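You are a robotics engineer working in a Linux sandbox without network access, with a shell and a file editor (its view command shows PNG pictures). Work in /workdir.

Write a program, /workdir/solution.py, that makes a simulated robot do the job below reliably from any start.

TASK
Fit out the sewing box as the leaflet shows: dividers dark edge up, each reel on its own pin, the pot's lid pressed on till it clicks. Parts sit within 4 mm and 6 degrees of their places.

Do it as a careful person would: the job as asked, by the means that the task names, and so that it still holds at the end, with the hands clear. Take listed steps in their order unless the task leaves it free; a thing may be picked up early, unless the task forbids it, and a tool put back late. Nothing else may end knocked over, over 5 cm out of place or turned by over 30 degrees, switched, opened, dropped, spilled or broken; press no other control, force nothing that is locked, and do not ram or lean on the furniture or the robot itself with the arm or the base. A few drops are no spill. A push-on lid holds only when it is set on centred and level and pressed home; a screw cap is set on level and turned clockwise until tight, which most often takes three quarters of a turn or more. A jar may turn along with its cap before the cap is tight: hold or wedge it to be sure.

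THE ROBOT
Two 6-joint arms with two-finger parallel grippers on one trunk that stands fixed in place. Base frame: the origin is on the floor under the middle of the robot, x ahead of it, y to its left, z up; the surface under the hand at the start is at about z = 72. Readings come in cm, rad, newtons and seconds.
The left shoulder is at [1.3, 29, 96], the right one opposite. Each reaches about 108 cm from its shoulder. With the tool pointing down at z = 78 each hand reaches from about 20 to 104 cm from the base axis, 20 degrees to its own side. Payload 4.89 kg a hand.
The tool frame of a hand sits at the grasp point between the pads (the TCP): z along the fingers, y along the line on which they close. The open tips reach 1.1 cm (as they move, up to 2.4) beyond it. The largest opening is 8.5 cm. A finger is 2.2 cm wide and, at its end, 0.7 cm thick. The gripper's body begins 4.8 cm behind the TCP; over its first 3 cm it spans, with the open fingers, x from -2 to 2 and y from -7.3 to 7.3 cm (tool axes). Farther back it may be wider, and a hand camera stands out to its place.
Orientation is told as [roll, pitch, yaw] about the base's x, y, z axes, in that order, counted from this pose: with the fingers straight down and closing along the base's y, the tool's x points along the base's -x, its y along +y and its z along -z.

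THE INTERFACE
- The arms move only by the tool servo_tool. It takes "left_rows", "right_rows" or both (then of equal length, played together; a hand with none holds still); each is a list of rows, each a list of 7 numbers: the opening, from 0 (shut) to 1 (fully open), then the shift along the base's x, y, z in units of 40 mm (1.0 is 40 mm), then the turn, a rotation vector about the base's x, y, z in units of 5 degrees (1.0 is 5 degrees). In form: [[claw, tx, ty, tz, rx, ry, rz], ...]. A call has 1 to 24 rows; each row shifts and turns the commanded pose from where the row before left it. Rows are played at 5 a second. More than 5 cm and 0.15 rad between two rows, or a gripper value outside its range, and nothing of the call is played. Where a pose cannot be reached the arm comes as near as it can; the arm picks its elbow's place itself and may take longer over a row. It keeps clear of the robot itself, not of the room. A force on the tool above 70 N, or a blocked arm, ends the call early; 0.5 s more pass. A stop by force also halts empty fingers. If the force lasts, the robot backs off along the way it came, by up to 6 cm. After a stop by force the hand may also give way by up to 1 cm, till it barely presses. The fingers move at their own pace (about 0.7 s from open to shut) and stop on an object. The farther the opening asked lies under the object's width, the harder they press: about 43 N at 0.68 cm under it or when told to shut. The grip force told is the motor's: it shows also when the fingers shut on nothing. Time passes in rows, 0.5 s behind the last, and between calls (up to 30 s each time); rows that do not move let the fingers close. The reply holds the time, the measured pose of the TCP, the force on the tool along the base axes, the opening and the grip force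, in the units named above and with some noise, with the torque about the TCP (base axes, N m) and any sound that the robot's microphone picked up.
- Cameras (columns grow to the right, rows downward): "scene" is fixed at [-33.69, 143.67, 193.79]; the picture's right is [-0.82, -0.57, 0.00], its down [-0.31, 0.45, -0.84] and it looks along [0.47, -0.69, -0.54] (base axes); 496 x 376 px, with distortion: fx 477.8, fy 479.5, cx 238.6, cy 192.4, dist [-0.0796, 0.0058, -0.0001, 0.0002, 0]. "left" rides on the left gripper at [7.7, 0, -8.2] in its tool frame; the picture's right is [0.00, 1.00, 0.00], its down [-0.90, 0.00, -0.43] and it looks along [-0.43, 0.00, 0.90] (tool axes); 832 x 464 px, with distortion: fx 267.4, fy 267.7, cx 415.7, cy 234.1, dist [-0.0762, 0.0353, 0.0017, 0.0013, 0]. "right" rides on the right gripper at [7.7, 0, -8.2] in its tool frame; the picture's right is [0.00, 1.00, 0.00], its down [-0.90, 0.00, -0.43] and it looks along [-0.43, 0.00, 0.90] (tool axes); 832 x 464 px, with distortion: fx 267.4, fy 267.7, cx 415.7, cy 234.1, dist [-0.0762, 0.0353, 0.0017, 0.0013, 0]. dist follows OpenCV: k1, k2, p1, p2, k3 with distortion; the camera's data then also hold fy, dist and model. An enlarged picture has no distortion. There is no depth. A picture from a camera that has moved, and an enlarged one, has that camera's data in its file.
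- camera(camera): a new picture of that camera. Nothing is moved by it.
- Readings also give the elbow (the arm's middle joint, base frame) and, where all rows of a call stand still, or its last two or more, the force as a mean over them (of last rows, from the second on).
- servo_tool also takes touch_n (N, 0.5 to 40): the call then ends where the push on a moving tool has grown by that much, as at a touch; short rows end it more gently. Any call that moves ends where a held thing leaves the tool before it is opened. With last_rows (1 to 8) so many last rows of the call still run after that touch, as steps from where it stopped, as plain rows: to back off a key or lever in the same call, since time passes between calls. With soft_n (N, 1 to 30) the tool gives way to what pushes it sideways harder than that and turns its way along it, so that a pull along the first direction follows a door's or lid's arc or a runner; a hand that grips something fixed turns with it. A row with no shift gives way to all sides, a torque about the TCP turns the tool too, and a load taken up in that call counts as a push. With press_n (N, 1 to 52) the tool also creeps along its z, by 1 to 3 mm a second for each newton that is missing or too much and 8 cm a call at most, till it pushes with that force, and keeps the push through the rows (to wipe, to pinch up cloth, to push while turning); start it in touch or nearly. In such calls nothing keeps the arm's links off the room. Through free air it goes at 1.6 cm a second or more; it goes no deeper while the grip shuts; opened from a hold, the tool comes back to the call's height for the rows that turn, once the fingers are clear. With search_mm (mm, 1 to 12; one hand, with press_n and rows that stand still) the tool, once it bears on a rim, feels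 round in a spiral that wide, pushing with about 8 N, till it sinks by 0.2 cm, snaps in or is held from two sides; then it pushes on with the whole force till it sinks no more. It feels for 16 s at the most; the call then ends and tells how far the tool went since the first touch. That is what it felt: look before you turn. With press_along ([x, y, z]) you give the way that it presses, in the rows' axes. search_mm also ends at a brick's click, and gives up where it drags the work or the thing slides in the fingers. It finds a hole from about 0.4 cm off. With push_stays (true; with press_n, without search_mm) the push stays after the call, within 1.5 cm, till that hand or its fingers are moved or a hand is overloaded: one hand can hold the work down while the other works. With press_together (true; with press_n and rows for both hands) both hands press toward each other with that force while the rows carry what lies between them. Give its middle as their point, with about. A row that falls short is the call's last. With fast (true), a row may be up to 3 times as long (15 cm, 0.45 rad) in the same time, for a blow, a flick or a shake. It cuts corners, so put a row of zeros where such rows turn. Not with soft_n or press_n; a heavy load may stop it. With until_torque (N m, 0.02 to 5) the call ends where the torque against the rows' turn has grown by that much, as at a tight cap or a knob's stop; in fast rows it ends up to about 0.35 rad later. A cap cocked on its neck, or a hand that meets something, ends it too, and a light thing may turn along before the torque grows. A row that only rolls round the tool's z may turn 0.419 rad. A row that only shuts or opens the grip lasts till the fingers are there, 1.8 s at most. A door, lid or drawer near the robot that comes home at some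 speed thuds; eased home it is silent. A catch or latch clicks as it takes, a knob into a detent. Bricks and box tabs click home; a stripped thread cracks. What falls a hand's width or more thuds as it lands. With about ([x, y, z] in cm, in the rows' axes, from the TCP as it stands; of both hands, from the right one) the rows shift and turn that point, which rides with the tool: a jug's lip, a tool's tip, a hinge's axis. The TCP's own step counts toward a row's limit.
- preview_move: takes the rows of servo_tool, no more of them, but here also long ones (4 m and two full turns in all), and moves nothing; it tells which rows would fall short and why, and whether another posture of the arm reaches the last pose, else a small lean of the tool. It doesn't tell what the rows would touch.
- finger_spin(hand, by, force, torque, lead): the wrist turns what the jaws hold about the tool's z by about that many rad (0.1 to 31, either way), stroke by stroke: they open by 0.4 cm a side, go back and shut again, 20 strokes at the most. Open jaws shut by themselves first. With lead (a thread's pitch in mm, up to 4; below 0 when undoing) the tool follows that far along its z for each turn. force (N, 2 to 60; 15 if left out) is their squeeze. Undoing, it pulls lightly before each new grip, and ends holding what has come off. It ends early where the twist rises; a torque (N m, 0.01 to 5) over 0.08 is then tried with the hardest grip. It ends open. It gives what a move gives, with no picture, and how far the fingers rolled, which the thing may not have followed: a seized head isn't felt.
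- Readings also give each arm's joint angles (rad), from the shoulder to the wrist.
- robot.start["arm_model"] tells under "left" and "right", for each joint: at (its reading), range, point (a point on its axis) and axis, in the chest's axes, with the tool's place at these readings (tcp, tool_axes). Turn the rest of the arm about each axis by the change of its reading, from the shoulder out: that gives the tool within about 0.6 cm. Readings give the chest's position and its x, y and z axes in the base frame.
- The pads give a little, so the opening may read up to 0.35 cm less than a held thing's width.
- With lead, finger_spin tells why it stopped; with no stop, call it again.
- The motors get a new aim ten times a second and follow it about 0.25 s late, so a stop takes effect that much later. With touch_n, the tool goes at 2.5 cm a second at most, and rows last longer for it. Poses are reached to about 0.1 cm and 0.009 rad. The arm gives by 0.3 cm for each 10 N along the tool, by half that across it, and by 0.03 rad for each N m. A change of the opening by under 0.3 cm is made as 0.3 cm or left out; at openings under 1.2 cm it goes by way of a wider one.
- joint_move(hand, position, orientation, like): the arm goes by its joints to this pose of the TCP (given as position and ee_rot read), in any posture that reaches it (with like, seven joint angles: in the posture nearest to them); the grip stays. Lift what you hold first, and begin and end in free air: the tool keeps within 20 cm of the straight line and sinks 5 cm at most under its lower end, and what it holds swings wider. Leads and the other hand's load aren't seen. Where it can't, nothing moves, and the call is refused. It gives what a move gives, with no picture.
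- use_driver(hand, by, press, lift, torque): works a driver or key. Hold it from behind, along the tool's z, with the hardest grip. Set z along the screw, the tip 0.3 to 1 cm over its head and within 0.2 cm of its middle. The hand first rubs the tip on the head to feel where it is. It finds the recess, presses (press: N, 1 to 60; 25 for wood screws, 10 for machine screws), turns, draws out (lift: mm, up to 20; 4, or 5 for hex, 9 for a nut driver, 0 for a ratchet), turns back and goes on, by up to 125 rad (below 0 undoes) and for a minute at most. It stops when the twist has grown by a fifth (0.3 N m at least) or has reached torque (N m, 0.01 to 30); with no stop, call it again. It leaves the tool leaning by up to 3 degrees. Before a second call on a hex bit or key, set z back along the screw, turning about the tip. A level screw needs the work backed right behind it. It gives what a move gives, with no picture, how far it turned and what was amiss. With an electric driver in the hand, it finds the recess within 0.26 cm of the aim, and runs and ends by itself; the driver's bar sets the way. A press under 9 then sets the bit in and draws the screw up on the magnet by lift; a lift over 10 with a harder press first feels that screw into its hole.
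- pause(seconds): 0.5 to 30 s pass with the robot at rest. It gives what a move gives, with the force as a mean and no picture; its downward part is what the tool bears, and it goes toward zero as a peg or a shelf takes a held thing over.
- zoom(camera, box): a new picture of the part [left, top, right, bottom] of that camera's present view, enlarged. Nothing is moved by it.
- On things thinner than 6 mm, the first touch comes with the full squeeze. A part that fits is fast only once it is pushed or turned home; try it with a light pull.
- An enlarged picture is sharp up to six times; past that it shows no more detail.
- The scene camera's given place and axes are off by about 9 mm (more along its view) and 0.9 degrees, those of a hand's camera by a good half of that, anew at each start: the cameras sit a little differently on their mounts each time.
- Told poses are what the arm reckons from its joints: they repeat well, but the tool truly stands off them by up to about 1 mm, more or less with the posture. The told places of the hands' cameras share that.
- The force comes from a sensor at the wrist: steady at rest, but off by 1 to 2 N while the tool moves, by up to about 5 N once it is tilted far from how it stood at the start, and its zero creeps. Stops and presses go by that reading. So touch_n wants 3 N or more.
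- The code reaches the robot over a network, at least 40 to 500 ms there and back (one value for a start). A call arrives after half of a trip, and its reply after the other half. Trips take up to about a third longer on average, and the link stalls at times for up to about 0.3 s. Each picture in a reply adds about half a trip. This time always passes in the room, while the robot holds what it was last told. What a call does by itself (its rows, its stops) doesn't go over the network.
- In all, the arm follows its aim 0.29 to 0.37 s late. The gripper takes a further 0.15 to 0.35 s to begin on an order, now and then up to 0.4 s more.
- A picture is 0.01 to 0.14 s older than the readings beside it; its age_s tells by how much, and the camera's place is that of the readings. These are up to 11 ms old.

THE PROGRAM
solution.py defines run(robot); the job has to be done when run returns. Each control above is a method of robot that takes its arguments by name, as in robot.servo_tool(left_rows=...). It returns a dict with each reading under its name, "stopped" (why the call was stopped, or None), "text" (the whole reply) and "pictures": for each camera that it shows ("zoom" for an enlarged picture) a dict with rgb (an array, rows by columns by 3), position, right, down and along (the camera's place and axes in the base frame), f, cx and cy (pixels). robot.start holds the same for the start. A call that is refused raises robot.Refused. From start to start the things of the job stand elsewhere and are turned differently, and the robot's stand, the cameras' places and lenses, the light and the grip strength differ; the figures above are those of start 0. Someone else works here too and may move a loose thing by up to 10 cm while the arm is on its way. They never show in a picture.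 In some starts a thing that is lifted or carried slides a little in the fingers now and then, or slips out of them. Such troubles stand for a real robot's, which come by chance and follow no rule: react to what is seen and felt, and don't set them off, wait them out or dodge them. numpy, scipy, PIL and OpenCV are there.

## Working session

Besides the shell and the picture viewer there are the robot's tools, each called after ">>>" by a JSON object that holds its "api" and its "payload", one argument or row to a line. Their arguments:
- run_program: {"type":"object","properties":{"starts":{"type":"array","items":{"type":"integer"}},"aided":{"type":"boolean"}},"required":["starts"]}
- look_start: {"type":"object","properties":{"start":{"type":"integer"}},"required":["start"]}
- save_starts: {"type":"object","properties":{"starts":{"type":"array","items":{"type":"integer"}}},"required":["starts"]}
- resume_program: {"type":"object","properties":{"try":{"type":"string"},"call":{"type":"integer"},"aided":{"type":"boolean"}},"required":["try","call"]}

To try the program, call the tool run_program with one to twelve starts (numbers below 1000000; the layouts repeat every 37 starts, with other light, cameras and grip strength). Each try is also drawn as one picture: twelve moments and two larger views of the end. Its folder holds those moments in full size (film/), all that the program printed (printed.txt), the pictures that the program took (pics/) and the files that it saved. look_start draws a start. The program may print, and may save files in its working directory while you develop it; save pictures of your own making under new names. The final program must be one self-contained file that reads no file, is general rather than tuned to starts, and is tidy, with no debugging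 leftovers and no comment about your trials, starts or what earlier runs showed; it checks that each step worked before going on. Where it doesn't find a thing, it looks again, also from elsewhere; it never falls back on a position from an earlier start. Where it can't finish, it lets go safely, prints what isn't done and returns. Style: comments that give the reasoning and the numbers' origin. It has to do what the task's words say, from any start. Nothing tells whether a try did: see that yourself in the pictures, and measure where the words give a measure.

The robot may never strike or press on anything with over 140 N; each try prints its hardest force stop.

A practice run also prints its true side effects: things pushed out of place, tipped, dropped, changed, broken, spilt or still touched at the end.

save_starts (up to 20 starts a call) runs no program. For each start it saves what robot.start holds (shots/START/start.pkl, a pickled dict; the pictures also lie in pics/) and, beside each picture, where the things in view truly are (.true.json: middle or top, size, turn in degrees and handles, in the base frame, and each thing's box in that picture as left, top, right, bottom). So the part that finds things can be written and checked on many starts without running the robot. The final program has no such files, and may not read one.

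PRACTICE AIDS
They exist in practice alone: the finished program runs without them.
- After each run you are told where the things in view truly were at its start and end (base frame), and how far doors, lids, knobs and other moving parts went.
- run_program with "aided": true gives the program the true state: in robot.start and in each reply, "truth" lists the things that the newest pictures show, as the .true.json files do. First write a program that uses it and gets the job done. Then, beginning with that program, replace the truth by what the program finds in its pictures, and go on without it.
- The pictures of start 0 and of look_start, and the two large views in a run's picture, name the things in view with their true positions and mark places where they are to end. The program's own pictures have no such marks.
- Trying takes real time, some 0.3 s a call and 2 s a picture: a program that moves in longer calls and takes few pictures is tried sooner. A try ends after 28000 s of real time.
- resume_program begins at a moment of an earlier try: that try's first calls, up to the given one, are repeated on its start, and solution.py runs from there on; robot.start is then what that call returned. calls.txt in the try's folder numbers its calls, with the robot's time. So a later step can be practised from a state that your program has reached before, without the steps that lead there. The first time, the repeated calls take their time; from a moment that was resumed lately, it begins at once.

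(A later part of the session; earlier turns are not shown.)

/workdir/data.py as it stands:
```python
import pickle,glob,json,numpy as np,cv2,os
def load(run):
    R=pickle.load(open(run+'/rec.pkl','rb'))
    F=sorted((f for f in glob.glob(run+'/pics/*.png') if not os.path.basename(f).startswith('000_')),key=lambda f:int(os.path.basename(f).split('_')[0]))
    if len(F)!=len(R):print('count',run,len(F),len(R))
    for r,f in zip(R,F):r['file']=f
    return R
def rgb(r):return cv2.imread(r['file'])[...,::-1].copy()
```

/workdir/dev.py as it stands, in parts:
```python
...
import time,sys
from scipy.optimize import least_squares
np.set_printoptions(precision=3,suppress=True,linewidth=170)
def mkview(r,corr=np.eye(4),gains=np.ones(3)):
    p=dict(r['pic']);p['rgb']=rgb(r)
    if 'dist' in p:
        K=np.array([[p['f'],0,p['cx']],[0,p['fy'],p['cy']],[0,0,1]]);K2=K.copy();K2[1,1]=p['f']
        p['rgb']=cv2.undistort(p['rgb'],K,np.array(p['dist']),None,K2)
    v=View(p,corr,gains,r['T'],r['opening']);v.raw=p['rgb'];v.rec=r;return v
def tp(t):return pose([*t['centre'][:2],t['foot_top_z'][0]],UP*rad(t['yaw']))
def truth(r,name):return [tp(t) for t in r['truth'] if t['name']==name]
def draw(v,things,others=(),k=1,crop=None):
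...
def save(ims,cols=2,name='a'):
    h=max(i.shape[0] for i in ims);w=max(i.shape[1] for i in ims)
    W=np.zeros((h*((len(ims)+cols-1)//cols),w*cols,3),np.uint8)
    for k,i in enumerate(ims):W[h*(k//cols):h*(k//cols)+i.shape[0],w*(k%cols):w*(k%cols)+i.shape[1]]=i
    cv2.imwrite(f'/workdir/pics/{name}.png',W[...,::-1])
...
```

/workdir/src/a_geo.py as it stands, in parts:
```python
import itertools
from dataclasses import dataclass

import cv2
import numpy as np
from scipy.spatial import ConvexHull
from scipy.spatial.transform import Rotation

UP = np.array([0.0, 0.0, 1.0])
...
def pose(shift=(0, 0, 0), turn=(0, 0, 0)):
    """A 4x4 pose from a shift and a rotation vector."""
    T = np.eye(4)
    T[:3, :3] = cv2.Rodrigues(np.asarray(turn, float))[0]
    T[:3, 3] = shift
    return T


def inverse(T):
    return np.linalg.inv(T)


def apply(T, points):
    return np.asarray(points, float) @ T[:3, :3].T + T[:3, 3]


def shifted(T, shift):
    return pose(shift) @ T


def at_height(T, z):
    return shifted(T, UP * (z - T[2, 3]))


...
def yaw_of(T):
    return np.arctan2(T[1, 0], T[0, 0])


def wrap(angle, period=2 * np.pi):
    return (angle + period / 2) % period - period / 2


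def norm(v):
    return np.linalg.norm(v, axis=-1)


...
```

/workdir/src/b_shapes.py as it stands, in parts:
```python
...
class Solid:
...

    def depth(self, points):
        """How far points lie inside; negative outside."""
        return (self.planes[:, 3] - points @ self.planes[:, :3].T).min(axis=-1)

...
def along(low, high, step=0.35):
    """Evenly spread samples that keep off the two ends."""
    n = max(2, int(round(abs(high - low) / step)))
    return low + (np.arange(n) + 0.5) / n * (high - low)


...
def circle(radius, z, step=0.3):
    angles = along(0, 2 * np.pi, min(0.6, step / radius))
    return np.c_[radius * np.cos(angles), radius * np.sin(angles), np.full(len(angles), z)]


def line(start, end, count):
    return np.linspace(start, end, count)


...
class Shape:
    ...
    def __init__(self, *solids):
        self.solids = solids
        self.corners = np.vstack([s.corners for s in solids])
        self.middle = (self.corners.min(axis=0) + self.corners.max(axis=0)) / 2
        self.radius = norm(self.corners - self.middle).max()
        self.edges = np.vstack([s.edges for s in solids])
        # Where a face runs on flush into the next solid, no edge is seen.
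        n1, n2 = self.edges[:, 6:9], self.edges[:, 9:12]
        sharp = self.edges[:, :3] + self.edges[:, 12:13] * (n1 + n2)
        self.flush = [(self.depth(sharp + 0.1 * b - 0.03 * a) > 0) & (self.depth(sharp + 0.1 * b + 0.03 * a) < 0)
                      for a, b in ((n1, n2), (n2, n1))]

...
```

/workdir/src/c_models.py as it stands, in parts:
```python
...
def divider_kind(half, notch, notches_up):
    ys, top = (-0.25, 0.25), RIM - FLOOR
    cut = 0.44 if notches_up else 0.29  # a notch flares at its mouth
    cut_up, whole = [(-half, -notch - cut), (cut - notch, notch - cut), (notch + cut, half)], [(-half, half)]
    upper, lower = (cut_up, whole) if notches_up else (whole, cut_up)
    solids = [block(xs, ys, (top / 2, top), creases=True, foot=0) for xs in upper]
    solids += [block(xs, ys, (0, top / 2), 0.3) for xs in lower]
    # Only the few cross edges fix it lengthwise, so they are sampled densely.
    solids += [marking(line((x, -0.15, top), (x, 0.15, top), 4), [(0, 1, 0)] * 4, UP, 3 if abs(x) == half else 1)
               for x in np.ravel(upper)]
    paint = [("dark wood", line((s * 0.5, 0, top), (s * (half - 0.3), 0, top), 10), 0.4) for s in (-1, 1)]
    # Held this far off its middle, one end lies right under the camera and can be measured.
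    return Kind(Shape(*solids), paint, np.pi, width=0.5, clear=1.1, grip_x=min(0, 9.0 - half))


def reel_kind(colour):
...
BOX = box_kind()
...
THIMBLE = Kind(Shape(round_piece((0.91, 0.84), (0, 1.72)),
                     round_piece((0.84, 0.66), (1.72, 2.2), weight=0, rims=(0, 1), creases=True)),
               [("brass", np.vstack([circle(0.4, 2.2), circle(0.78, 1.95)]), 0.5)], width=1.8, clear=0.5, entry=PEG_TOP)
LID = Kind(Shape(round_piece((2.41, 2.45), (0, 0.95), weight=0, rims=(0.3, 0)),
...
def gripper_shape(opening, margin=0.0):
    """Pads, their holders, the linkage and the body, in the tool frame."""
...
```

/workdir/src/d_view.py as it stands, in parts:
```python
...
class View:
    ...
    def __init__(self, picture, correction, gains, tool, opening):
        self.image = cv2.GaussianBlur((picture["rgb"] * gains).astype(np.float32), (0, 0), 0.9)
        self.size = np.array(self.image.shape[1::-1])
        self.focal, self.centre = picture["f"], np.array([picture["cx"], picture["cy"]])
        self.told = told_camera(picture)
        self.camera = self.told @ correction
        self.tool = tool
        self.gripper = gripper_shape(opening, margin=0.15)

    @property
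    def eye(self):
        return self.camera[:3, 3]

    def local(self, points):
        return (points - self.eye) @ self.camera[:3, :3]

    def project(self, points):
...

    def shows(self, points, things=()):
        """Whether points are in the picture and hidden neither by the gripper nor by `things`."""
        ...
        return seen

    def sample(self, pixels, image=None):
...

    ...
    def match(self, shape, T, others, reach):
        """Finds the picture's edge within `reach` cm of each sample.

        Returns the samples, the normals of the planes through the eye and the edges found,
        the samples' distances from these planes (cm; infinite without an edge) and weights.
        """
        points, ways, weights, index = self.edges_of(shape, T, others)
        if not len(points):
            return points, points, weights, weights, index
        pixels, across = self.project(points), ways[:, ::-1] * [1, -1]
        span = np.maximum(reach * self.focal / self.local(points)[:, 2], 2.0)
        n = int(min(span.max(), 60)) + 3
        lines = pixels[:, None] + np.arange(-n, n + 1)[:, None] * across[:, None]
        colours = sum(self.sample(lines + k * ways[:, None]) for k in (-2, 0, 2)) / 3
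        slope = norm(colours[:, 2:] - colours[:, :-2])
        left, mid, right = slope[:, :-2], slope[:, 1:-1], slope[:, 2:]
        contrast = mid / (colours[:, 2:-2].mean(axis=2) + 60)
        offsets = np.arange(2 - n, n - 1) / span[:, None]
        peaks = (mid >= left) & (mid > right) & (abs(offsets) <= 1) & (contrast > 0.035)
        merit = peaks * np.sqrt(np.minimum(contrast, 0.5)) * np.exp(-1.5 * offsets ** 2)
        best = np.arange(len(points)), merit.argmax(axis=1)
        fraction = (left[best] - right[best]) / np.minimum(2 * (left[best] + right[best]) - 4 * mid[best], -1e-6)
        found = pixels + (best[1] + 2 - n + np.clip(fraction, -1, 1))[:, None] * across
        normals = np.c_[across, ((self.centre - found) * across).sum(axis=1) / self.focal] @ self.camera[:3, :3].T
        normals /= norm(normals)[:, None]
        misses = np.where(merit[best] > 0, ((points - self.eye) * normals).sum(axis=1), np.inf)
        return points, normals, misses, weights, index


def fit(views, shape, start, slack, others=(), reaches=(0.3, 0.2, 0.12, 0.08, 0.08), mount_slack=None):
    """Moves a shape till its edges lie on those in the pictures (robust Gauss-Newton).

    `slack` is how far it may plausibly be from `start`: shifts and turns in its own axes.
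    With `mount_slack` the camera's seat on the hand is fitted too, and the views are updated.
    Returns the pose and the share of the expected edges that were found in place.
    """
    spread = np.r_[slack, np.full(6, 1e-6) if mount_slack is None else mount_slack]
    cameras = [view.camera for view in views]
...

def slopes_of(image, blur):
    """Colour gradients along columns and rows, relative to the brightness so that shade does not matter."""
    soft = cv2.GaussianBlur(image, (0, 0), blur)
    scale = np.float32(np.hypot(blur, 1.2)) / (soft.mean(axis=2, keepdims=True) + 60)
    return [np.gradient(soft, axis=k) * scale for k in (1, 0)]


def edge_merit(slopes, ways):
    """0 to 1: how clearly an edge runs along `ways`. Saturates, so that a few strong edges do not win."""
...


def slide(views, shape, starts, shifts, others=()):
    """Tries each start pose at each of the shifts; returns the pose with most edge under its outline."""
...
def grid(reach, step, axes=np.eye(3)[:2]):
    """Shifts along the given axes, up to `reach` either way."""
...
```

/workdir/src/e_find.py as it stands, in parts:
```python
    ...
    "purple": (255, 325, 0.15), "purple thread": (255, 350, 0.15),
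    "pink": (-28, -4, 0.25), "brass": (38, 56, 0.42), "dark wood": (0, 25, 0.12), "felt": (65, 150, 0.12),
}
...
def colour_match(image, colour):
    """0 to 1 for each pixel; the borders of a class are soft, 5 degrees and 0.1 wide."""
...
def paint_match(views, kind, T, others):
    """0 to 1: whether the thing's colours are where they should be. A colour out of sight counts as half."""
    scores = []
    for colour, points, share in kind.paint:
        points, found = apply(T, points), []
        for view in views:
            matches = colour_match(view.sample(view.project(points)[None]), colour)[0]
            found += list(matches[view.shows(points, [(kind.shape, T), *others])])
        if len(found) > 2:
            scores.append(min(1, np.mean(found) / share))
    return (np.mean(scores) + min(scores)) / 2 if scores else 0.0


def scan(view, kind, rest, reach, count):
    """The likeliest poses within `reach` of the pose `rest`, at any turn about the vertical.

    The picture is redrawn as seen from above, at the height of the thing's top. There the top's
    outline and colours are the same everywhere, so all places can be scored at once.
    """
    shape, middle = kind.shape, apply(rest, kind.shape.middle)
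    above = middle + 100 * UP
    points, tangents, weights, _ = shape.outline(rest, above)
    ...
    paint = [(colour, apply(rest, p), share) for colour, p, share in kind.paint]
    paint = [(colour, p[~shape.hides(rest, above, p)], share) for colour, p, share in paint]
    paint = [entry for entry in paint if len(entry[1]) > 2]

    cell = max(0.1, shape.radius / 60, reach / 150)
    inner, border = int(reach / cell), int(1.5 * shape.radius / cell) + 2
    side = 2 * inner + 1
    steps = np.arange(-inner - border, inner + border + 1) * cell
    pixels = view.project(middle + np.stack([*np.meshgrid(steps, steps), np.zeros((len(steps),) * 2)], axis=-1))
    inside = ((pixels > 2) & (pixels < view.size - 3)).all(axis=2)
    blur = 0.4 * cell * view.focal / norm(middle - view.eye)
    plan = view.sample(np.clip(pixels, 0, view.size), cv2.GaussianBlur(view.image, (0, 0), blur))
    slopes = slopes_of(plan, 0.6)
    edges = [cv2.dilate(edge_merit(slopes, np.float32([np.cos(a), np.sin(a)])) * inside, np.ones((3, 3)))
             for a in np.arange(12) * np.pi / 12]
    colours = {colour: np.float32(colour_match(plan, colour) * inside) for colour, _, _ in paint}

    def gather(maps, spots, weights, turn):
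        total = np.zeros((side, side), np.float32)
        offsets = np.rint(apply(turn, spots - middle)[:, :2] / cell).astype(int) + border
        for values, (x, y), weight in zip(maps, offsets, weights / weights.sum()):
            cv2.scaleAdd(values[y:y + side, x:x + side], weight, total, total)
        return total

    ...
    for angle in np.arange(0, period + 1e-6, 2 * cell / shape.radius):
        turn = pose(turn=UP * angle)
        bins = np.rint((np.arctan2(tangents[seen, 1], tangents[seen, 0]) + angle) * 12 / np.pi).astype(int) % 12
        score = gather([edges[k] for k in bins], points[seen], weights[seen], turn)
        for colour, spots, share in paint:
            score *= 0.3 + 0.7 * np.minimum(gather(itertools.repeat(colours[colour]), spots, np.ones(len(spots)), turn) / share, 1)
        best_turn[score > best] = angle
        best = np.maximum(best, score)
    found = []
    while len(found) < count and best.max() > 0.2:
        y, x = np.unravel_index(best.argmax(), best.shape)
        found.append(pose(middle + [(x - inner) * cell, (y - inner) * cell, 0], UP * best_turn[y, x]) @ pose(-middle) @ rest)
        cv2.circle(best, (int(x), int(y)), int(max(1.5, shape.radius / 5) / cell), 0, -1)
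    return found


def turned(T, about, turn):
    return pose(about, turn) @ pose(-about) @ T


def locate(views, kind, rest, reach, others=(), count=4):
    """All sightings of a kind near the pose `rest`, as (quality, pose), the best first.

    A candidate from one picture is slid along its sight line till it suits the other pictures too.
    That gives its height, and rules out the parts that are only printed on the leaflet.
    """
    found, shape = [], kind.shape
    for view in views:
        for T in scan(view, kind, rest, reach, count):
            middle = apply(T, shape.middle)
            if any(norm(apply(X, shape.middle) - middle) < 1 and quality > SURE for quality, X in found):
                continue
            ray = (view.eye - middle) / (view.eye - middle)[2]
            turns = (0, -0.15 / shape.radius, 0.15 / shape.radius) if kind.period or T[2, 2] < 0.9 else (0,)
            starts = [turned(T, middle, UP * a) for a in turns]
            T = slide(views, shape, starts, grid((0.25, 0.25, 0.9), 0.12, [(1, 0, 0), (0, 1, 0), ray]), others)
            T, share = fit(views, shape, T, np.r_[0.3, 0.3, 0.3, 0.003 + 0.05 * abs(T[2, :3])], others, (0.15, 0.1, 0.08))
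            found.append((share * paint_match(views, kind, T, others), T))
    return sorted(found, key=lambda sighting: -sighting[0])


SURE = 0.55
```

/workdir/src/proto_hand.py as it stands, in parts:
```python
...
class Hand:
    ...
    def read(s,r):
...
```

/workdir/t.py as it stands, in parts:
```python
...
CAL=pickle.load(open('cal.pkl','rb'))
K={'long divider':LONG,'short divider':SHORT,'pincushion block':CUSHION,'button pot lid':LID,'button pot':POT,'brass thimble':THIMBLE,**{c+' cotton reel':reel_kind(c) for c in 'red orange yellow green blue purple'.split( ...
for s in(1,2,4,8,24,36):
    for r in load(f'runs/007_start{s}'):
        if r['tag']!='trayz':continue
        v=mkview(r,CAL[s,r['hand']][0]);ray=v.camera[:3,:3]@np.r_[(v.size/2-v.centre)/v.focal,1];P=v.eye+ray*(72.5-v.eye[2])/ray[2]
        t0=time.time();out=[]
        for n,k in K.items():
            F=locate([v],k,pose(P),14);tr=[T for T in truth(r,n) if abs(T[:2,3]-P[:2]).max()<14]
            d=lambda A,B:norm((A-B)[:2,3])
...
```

View /workdir/pics/a.png

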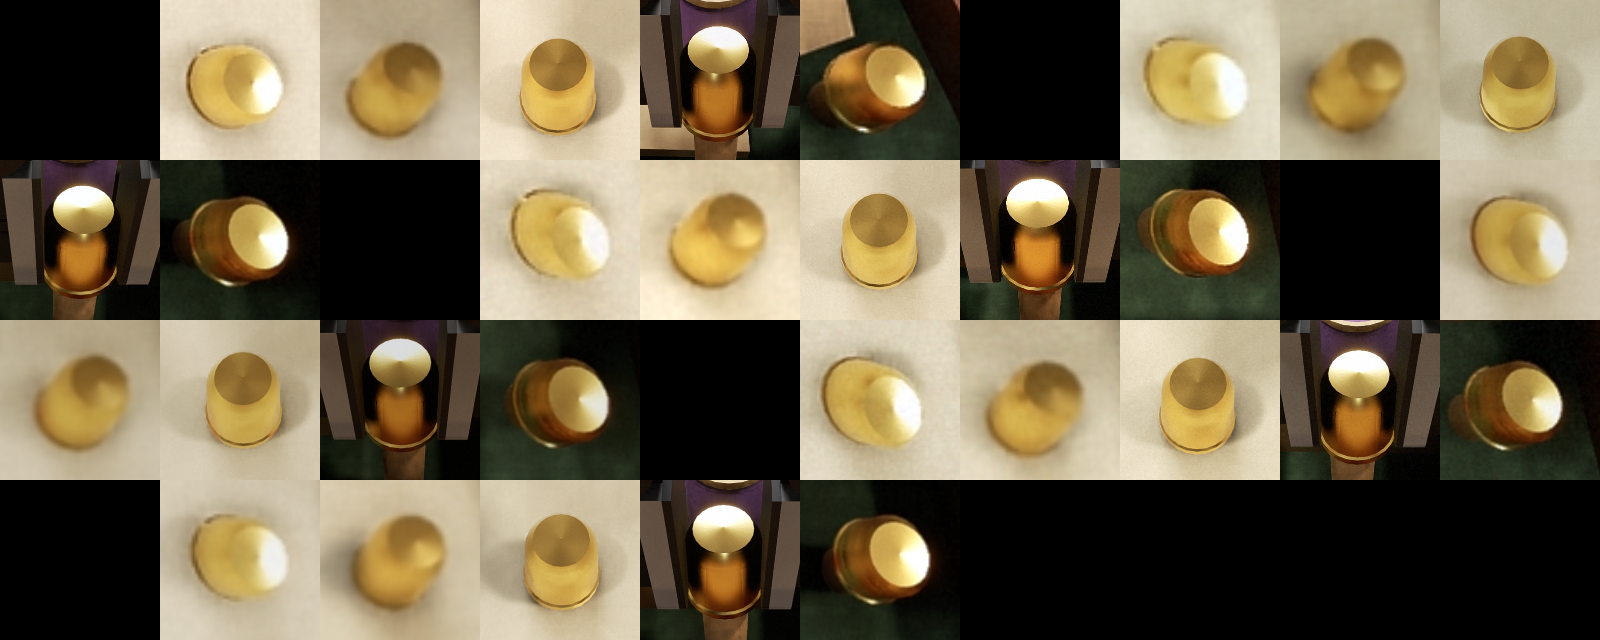

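```bash
cd /workdir && python - <<'E'
s=open('src/a_geo.py').read()
s=s.replace("from dataclasses import dataclass\n","from dataclasses import dataclass, field\nfrom functools import cached_property\n").replace("from scipy.spatial import ConvexHull\n","from scipy.optimize import least_squares\nfrom scipy.spatial import ConvexHull\n")
s=s.replace('''def at_height''','''def turned(T, about, turn):
    return pose(about, turn) @ pose(-about) @ T


def at_height''')
open('src/a_geo.py','w').write(s)

s=open('src/b_shapes.py').read()
s=s.replace('''    def depth(self, points):
        return np.max([s.depth''','''    @cached_property
    def filling(self):
        """Points spread through the inside."""
        ranges = [along(low, high, 0.7) for low, high in zip(self.corners.min(axis=0), self.corners.max(axis=0))]
        points = np.array(list(itertools.product(*ranges)))
        return points[self.depth(points) > 0.1]

    def depth(self, points):
        return np.max([s.depth''')
s+='''

def overlaps(shape, T, others):
    points = apply(T, shape.filling)
    return any(other.depth(apply(inverse(X), points)).max() > 0 for other, X in others)
'''
open('src/b_shapes.py','w').write(s)

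s=open('src/c_models.py').read()
s=s.replace('np.vstack([circle(0.4, 2.2), circle(0.78, 1.95)]), 0.5)','np.vstack([circle(0.4, 2.2), circle(0.78, 1.95), circle(0.88, 1.0)]), 0.4)')
open('src/c_models.py','w').write(s)

s=open('src/d_view.py').read()
a=s.index("def fit(");b=s.index("def slopes_of")
s=s[:a]+'''def fit(views, shape, start, slack, others=(), reaches=(0.15, 0.1, 0.07, 0.07)):
    """Moves a shape till its edges lie on those in the pictures (robust Gauss-Newton).

    `slack` is how far it may plausibly be from `start`: shifts and turns in its own axes.
    Returns the pose and the share of the expected edges that were found in place.
    """
    slack, pivot = np.asarray(slack, float), pose(shape.middle)
    state, T, share = np.zeros(6), start, 0.0
    for reach in reaches:
        rows = []
        for view in views:
            points, normals, misses, weights, _ = view.match(shape, T, others, reach)
            normals = normals @ T[:3, :3]
            # An edge is located to half a pixel, and the shapes are true to 0.15 mm.
            noise = np.hypot(0.015, 0.5 * view.local(points)[:, 2] / view.focal)
            rows.append(np.c_[normals, np.cross(apply(inverse(T @ pivot), points), normals), misses, weights, noise])
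        rows = np.vstack(rows)
        J, misses, weights, noise = rows[:, :6], np.minimum(rows[:, 6], 1e3), rows[:, 7], rows[:, 8]
        if (misses < 1e3).sum() < 8:
            return T, 0.0
        step = np.zeros(6)
        for scale in (reach, reach / 2, reach / 4, reach / 4):
            w = weights / (4 * noise ** 2) / (1 + ((misses + J @ step) / np.maximum(scale, 1.5 * noise)) ** 2) ** 2
            step = -np.linalg.solve(J.T @ (J * w[:, None]) + np.diag(slack ** -2), J.T @ (w * misses) + state / slack ** 2)
        state += step
        T = start @ pivot @ pose(state[:3], state[3:]) @ inverse(pivot)
        found = abs(misses + J @ step) < 2 * noise
        share = weights[found].sum() / weights.sum()
        if (weights == TELLING).any():
            share *= (1 + found[weights == TELLING].mean()) / 2
    return T, share


'''+s[b:]
open('src/d_view.py','w').write(s)
s=open('src/c_models.py').read()
s=s.replace("UP, 3 if abs","UP, TELLING if abs").replace("to the next\n","to the next\nTELLING = 3.0  # the weight of a divider's ends, which tell a long one from a short one\n")
open('src/c_models.py','w').write(s)

s=open('src/e_find.py').read()
s=s.replace('"brass": (38, 56, 0.42)','"brass": (38, 56, 0.35)')
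s=s.replace("def scan(view, kind, rest, reach, count):","def scan(view, kind, rest, reach, others, count):")
a=s.index("    found = []\n    while len")
s=s[:a]+'''    found = []
    for _ in range(40):
        y, x = np.unravel_index(best.argmax(), best.shape)
        if best[y, x] < 0.1 or len(found) == count:
            break
        cv2.circle(best, (int(x), int(y)), int(max(1.2, shape.radius / 5) / cell), 0, -1)
        T = shifted(turned(rest, middle, UP * best_turn[y, x]), ((x - inner) * cell, (y - inner) * cell, 0))
        if not overlaps(shape, T, others):
            found.append(T)
    return found


def track(views, kind, T, others, reach=0.6, depth=0.0):
    """Measures a thing that rests within `reach` of pose T, and within `depth` of it along the sight line.

    Returns how well it was recognised (0 to 1) and its pose.
    """
    shape = kind.shape
    middle = apply(T, shape.middle)
    ray = (views[0].eye - middle) / norm(views[0].eye - middle)
    turns = (0, -1, 1, -2, 2) if kind.period or abs(T[2, 2]) < 0.9 else (0,)
    starts = [turned(T, middle, UP * k * 0.15 / shape.radius) for k in turns]
    T = slide(views, shape, starts, grid((reach, reach, depth / 2), 0.12, [(1, 0, 0), (0, 1, 0), 2 * ray]), others)
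    vertical = abs(T[2, :3])
    T, share = fit(views, shape, T, np.r_[0.3 - vertical * (0 if depth else 0.25), 0.002 + 0.05 * vertical], others)
    return share * paint_match(views, kind, T, others), T


def locate(views, kind, rest, reach, others=(), depth=1.0, count=4):
    """All sightings of a kind near the pose `rest`, as (quality, pose), the best first.

    A candidate from one picture is slid along its sight line till it suits the other pictures too.
    That gives its height, and rules out the parts that are only printed on the leaflet.
    """
    found = []
    for k, view in enumerate(views):
        for T in scan(view, kind, rest, reach, others, count):
            if not any(norm((X - T)[:2, 3]) < 1 and quality > 0.7 for quality, X in found):
                # From above the box is the same both ways round, but for its pins.
                found += [track(views[k:] + views[:k], kind, T @ pose(turn=UP * turn), others, 0.5, depth)
                          for turn in ((0, np.pi) if kind is BOX else (0,))]
    return sorted(found, key=lambda sighting: -sighting[0])
'''
open('src/e_find.py','w').write(s)
E
cat > t2.py <<'E'
from dev import *
for s in range(37):
    S=pickle.load(open(f'shots/{s}/start.pkl','rb'));TR=[];out=[]
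    for c in('left','right','scene'):
        j=json.load(open(f'shots/{s}/pics/000_{c}.true.json'));TR+=j if isinstance(j,list) else j['things']
    B=tp([t for t in TR if t['name']=='sewing box'][0]);t0=time.time()
    for c in('left','right'):
        T=pose(S[c+'_position']);T[:3,:3]=Rotation.from_euler('xyz',S[c+'_ee_rot']).as_matrix()@np.diag([-1,1,-1])
        v=mkview(dict(pic=S['pictures'][c],file=f'shots/{s}/pics/000_{c}.png',T=T,opening=8.5))
        F=locate([v],BOX,pose((v.eye[0]+20,v.eye[1],72)),45,depth=1.8,count=2)
        vis=v.shows(apply(B,BOX.paint[0][1])).mean()
        out.append(f"{T[:3,3].round()} vis{vis:.1f} "+(f"q{F[0][0]:.2f}/{F[1][0]:.2f} d{norm((F[0][1]-B)[:2,3]):.0f} a{np.degrees(wrap(yaw_of(F[0][1])-yaw_of(B))):.0f}" if F else '-'))
    print(s,B[:2,3].round(),*out,round(time.time()-t0))
E
python t2.py; python - <<'E'
s=open('/workdir/t.py').read()
s=s.replace("t0=time.time();out=[]","t0=time.time();out=[];O=[(BOX.shape,truth(r,'sewing box')[0])]").replace("pose(P),14);","pose(P),14,O);O+=[(k.shape,X) for q,X in F if q>.65];").replace("'brass thimble':THIMBLE,","").replace(".split()}}",".split()},'brass thimble':THIMBLE}")
open('/workdir/t.py','w').write(s)
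E
python t.py
```

```text
0 [ 68. -10.] [ 55.  10. 102.] vis0.9 q0.90/0.67 d1 a-0 [ 55. -37. 101.] vis0.8 q0.88/0.73 d0 a-0 3
1 [ 72. -10.] [ 55.  11. 101.] vis0.9 q0.85/0.65 d1 a-0 [ 67. -41.  99.] vis1.0 q0.93/0.74 d0 a-0 3
2 [44. 52.] [ 31.  78. 104.] vis0.8 q0.83/0.62 d0 a-0 [ 56.   3. 103.] vis0.5 q0.09/0.08 d19 a-39 3
3 [ 55. -48.] [56. -4. 98.] vis0.5 q0.75/0.45 d0 a-2 [ 21. -92.  98.] vis0.3 q0.73/0.73 d1 a179 3
4 [ 51. -44.] [47. -5. 98.] vis0.7 q0.92/0.69 d0 a-1 [ 36. -49.  98.] vis0.8 q0.91/0.71 d1 a0 3
5 [72.  0.] [ 59.  21. 101.] vis0.9 q0.91/0.72 d1 a0 [ 54. -24. 100.] vis0.8 q0.87/0.63 d0 a0 3
6 [41. 56.] [ 55.  58. 107.] vis0.7 q0.87/0.68 d0 a0 [ 47.   6. 104.] vis0.5 q0.19/0.19 d8 a-152 3
7 [44. 51.] [ 29.  77. 106.] vis0.8 q0.77/0.58 d0 a-0 [47.  6. 98.] vis0.5 q0.89/0.67 d0 a0 3
8 [82. -0.] [ 71.  30. 100.] vis0.9 q0.89/0.67 d1 a-1 [ 49. -27. 107.] vis0.6 q0.20/0.14 d6 a179 3
9 [ 68. -10.] [ 55.  10. 103.] vis0.9 q0.88/0.67 d0 a-1 [ 61. -48. 102.] vis1.0 q0.86/0.70 d0 a-1 3
10 [77. -0.] [ 62.  14. 104.] vis0.9 q0.91/0.69 d1 a0 [ 55. -34.  97.] vis0.5 q0.87/0.69 d1 a-0 3
11 [68.  1.] [ 54.  14. 101.] vis0.9 q0.90/0.67 d0 a0 [ 68. -40. 102.] vis0.8 q0.86/0.68 d1 a1 3
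12 [76.  1.] [64. 18. 97.] vis0.9 q0.91/0.71 d0 a0 [ 64. -32. 102.] vis0.9 q0.89/0.71 d1 a0 3
13 [45. 52.] [ 35.  50. 101.] vis1.0 q0.89/0.74 d0 a-0 [ 56.   2. 102.] vis0.4 q0.13/0.11 d19 a-125 3
14 [73.  1.] [60. 22. 98.] vis0.9 q0.87/0.73 d0 a-1 [ 67. -30. 106.] vis1.0 q0.89/0.73 d1 a-0 3
15 [44. 52.] [31. 78. 98.] vis0.7 q0.90/0.67 d0 a0 [ 56.   4. 106.] vis0.5 q0.23/0.19 d6 a80 3
16 [ 67. -10.] [60.  8. 99.] vis1.0 q0.90/0.68 d0 a0 [ 54. -39. 106.] vis0.9 q0.89/0.70 d1 a-1 3
17 [77. -6.] [60. 16. 99.] vis0.8 q0.86/0.66 d1 a0 [ 69. -39.  99.] vis1.0 q0.64/0.57 d2 a1 3
18 [ 51. -44.] [ 56.  -1. 104.] vis0.7 q0.42/0.35 d1 a-2 [ 21. -93. 102.] vis0.6 q0.30/0.26 d4 a2 3
19 [72. -6.] [ 55.  12. 107.] vis0.9 q0.90/0.69 d1 a0 [ 60. -33. 101.] vis0.8 q0.91/0.71 d1 a0 3
20 [ 73. -10.] [55. 10. 99.] vis0.8 q0.88/0.67 d1 a0 [ 45. -39.  99.] vis0.4 q0.65/0.57 d1 a-0 3
21 [ 55. -48.] [ 56.  -2. 101.] vis0.6 q0.29/0.27 d4 a89 [ 39. -46. 104.] vis1.0 q0.91/0.73 d1 a0 3
22 [ 77. -10.] [ 59.   9. 106.] vis0.9 q0.82/0.64 d0 a0 [ 66. -40. 104.] vis0.9 q0.87/0.68 d0 a-0 3
23 [67. -6.] [53. 17. 97.] vis0.9 q0.77/0.65 d1 a-0 [ 62. -50.  97.] vis0.7 q0.88/0.64 d0 a-0 4
24 [82. -6.] [ 53.  18. 106.] vis0.7 q0.42/0.42 d4 a180 [ 60. -42. 100.] vis0.6 q0.91/0.69 d1 a-1 3
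25 [ 77. -10.] [63. 12. 98.] vis0.9 q0.84/0.67 d1 a0 [ 58. -37. 105.] vis0.9 q0.83/0.71 d1 a-0 3
26 [ 74. -10.] [ 55.  11. 103.] vis0.9 q0.88/0.68 d0 a0 [ 60. -38. 107.] vis0.8 q0.87/0.72 d1 a0 3
27 [77. -9.] [ 56.   6. 103.] vis0.8 q0.90/0.70 d1 a0 [ 60. -45.  98.] vis0.7 q0.91/0.68 d0 a0 3
28 [ 77. -10.] [54. 14. 98.] vis0.7 q0.38/0.37 d1 a173 [ 60. -48.  98.] vis0.8 q0.87/0.69 d1 a-0 4
29 [82. -0.] [ 62.  15. 101.] vis0.8 q0.89/0.71 d0 a-0 [ 55. -30. 102.] vis0.4 q0.54/0.53 d1 a-1 4
30 [ 67. -10.] [ 54.  13. 107.] vis0.9 q0.86/0.66 d1 a-1 [ 55. -50. 100.] vis1.0 q0.88/0.69 d0 a-0 3
31 [72. -0.] [ 54.  14. 104.] vis0.8 q0.89/0.69 d0 a-0 [ 64. -35. 100.] vis1.0 q0.91/0.71 d1 a0 3
32 [72.  0.] [61. 14. 98.] vis0.9 q0.89/0.69 d0 a-0 [ 51. -35. 107.] vis0.8 q0.80/0.68 d0 a-1 3
33 [83.  0.] [ 65.  14. 104.] vis0.8 q0.89/0.68 d1 a0 [ 66. -33. 101.] vis0.8 q0.89/0.73 d1 a-0 3
34 [83. -5.] [ 42.  56. 109.] vis0.5 q0.10/0.10 d23 a9 [ 64. -33. 107.] vis0.8 q0.88/0.71 d0 a0 3
35 [79.  0.] [ 54.  15. 101.] vis0.7 q0.92/0.69 d1 a-0 [ 71. -35. 103.] vis1.0 q0.90/0.71 d1 a1 3
36 [41. 55.] [31. 78. 99.] vis0.8 q0.86/0.65 d0 a0 [55. 10. 97.] vis0.3 q0.11/0.10 d22 a91 3
1 3 londer 93 92/51, shoder 86 0/66, brable /43
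1 4 pinock 87/66, butlid 88/27, butpot 88/24, redeel 88/17, oraeel 93/32, yeleel 79/23, greeel 98/27, blueel 84/13, pureel 95/18, brable 0/55
2 4 londer 94 87/68, shoder 0 97/68, greeel /38, brable /52
2 4 shoder /35, pinock 95/61, butlid 78/34, butpot 92/32, redeel 71/8, oraeel 86/35, yeleel 69/38, greeel 78/29, blueel 91/4, pureel 86/7, brable 77/52
4 4 londer 96 87/64, shoder 85 86/14, oraeel /39, greeel /37, brable /66
4 4 shoder /38, pinock 86/73, butlid 82/37, butpot 86/39, redeel 76/20, oraeel 94/43, yeleel 76/31, greeel 78/26, blueel 64/11, pureel 90/12, brable 87/63
8 4 londer 89 92/73, shoder 0 98/77, oraeel /35, brable /31
8 4 pinock 90/70, butlid 77/36, butpot 80/40, redeel 70/9, oraeel 96/24, yeleel 77/50, greeel 97/7, blueel 91/12, pureel 97/7, brable 0/48
24 4 londer 89 92/69, shoder 0 98/69, oraeel /33
24 4 londer /59, shoder /76, pinock 82/61, butlid 73/35, butpot 90/37, redeel 78/18, oraeel 93/8, yeleel 88/20, greeel 99/14, blueel 90/6, pureel 97/11, brable 0/55
36 4 londer 84 89/78, shoder 0 92/71, greeel /35, brable /42
36 4 shoder /36, pinock 89/67, butlid 89/32, butpot 83/27, redeel 68/20, oraeel 91/34, yeleel 72/21, greeel 0/77, blueel 80/19, pureel 74/5, brable 47/71
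```

```bash
cd /workdir && cat > t2.py <<'E'
from dev import *
CAL=pickle.load(open('cal.pkl','rb'));ims=[]
for s in(1,4,8,24,36):
    r=[r for r in load(f'runs/007_start{s}') if r['tag']=='trayz'][1]
    v=mkview(r,CAL[s,r['hand']][0]);ray=v.camera[:3,:3]@np.r_[(v.size/2-v.centre)/v.focal,1];P=v.eye+ray*(72.5-v.eye[2])/ray[2]
    O=[(BOX.shape,truth(r,'sewing box')[0])]+[(reel_kind('red').shape,tp(t)) for t in r['truth'] if 'reel' in t['name']]+[(CUSHION.shape,truth(r,'pincushion block')[0]@pose(turn=UP*1.57))]
    F=locate([v],THIMBLE,pose(P),14,O,count=6)[:6]+[track([v],THIMBLE,truth(r,'brass thimble')[0],O)]
    for q,T in F:
        im=draw(v,[(THIMBLE.shape,T)],k=4,crop=150);cv2.putText(im,'%.2f z%.1f'%(q,T[2,3]-72),(2,14),0,.5,(0,0,255),1);ims.append(im)
save(ims,7)
E
python t2.py
```

```text
(no output)
```

View /workdir/pics/a.png

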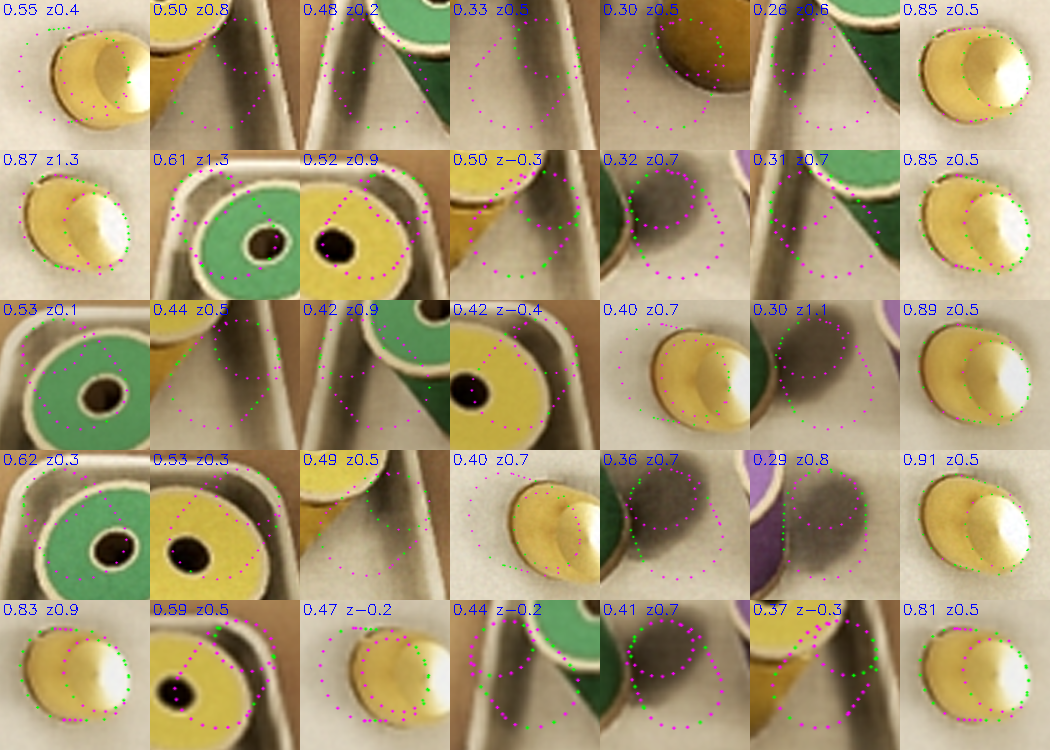

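```bash
cd /workdir && python - <<'E'
s=open('src/d_view.py').read()
s=s.replace('''        self.gripper = gripper_shape(opening, margin=0.15)
''','''        self.gripper = gripper_shape(opening, margin=0.15)
        # Most of a picture is plain surface, so its median contrast is that of the grain.
        rows = self.image[::8]
        self.grain = np.median(norm(rows[:, 2:] - rows[:, :-2]) / (rows[:, 1:-1].mean(axis=2) + 60))
''')
s=s.replace("(contrast > 0.035)","(contrast > 0.02 + 1.7 * self.grain)")
open('src/d_view.py','w').write(s)
s=open('src/e_find.py').read()
s=s.replace('"brass": (38, 56, 0.35)','"brass": (38, 56, 0.48)')
a=s.index("    pixels = view.project(middle + np.stack");b=s.index("    def gather")
s=s[:a]+'''    ground = np.stack([*np.meshgrid(middle[0] + steps, middle[1] + steps), np.zeros((len(steps),) * 2)], axis=-1)
    soft = cv2.GaussianBlur(view.image, (0, 0), 0.4 * cell * view.focal / norm(middle - view.eye))

    def from_above(height):
        pixels = view.project(ground + height * UP)
        return view.sample(np.clip(pixels, 0, view.size), soft), ((pixels > 2) & (pixels < view.size - 3)).all(axis=2)

    plan, inside = from_above(middle[2])
    slopes = slopes_of(plan, 0.6)
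    edges = [cv2.dilate(edge_merit(slopes, np.float32([np.cos(a), np.sin(a)])) * inside, np.ones((3, 3)))
             for a in np.arange(12) * np.pi / 12]
    colours = {}
    for colour, spots, _ in paint:
        plan, inside = from_above(spots[:, 2].mean())
        colours[colour] = np.float32(colour_match(plan, colour) * inside)

'''+s[b:]
s=s.replace('''        points, found = apply(T, points), []
        for view in views:
            matches = colour_match(view.sample(view.project(points)[None]), colour)[0]
            found += list(matches[view.shows(points, [(kind.shape, T), *others])])
        if len(found) > 2:
            scores.append(min(1, np.mean(found) / share))''','''        found = np.vstack([view.colours(apply(T, points), [(kind.shape, T), *others]) for view in views])
        if len(found) > 2:
            scores.append(min(1, colour_match(found[None], colour).mean() / share))''').replace(" A colour out of sight counts as half.","")
open('src/e_find.py','w').write(s)
s=open('t.py').read()
s=s.replace("for q,X in F if q>.65]","for q,X in F[:2 if 'div' in n else 1] if q>.6]").replace("print(s,","print(s,round(v.grain,3),")
open('t.py','w').write(s)
E
python t.py; grep -n "heard" runs/007_start2/printed.txt | head -3; grep -n -A25 "press_n" runs/007_start2/calls.txt | head -8
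```

```text
1 0.008 4 londer 93 92/51, shoder 86 0/66, brable /38
1 0.011 4 pinock 87/58, butlid 88/27, butpot 88/24, redeel 86/26, oraeel 93/31, yeleel 80/22, greeel 99/17, blueel 86/10, pureel 96/8, brable 89/53
2 0.012 4 londer 94 87/68, shoder 94 97/53, greeel /33, brable /41
2 0.015 4 shoder /32, pinock 95/59, butlid 78/33, butpot 90/28, redeel 79/27, oraeel 86/32, yeleel 69/32, greeel 76/25, blueel 85/4, pureel 88/14, brable 77/38
4 0.014 4 londer 96 87/62, shoder 85 86/14, oraeel /36, greeel /35, brable /59
4 0.018 5 shoder /37, pinock 86/71, butlid 82/34, butpot 83/47, redeel 73/21, oraeel 96/33, yeleel 72/33, greeel 80/22, blueel 64/15, pureel 88/6, brable 87/38
8 0.011 4 londer 89 92/73, shoder 99 98/67, oraeel /34, brable /46
8 0.01 5 pinock 90/56, butlid 77/36, butpot 80/36, redeel 73/16, oraeel 97/24, yeleel 76/27, greeel 99/18, blueel 93/12, pureel 97/9, brable 89/44
24 0.008 4 londer 89 92/69, shoder 95 98/65, oraeel /35, brable /39
24 0.016 4 londer /55, shoder /74, pinock 72/63, butlid 73/35, butpot 86/32, redeel 91/15, oraeel 93/27, yeleel 86/31, greeel 99/19, blueel 81/15, pureel 97/12, brable 87/54
36 0.011 4 londer 84 89/76, shoder 97 92/74, greeel /33, brable /34
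36 0.013 5 shoder /35, pinock 89/52, butlid 89/30, butpot 83/40, redeel 69/20, oraeel 93/31, yeleel 73/20, greeel 78/29, blueel 76/12, pureel 82/16, brable 81/47
126:    654.0 ['heard: snap']
```

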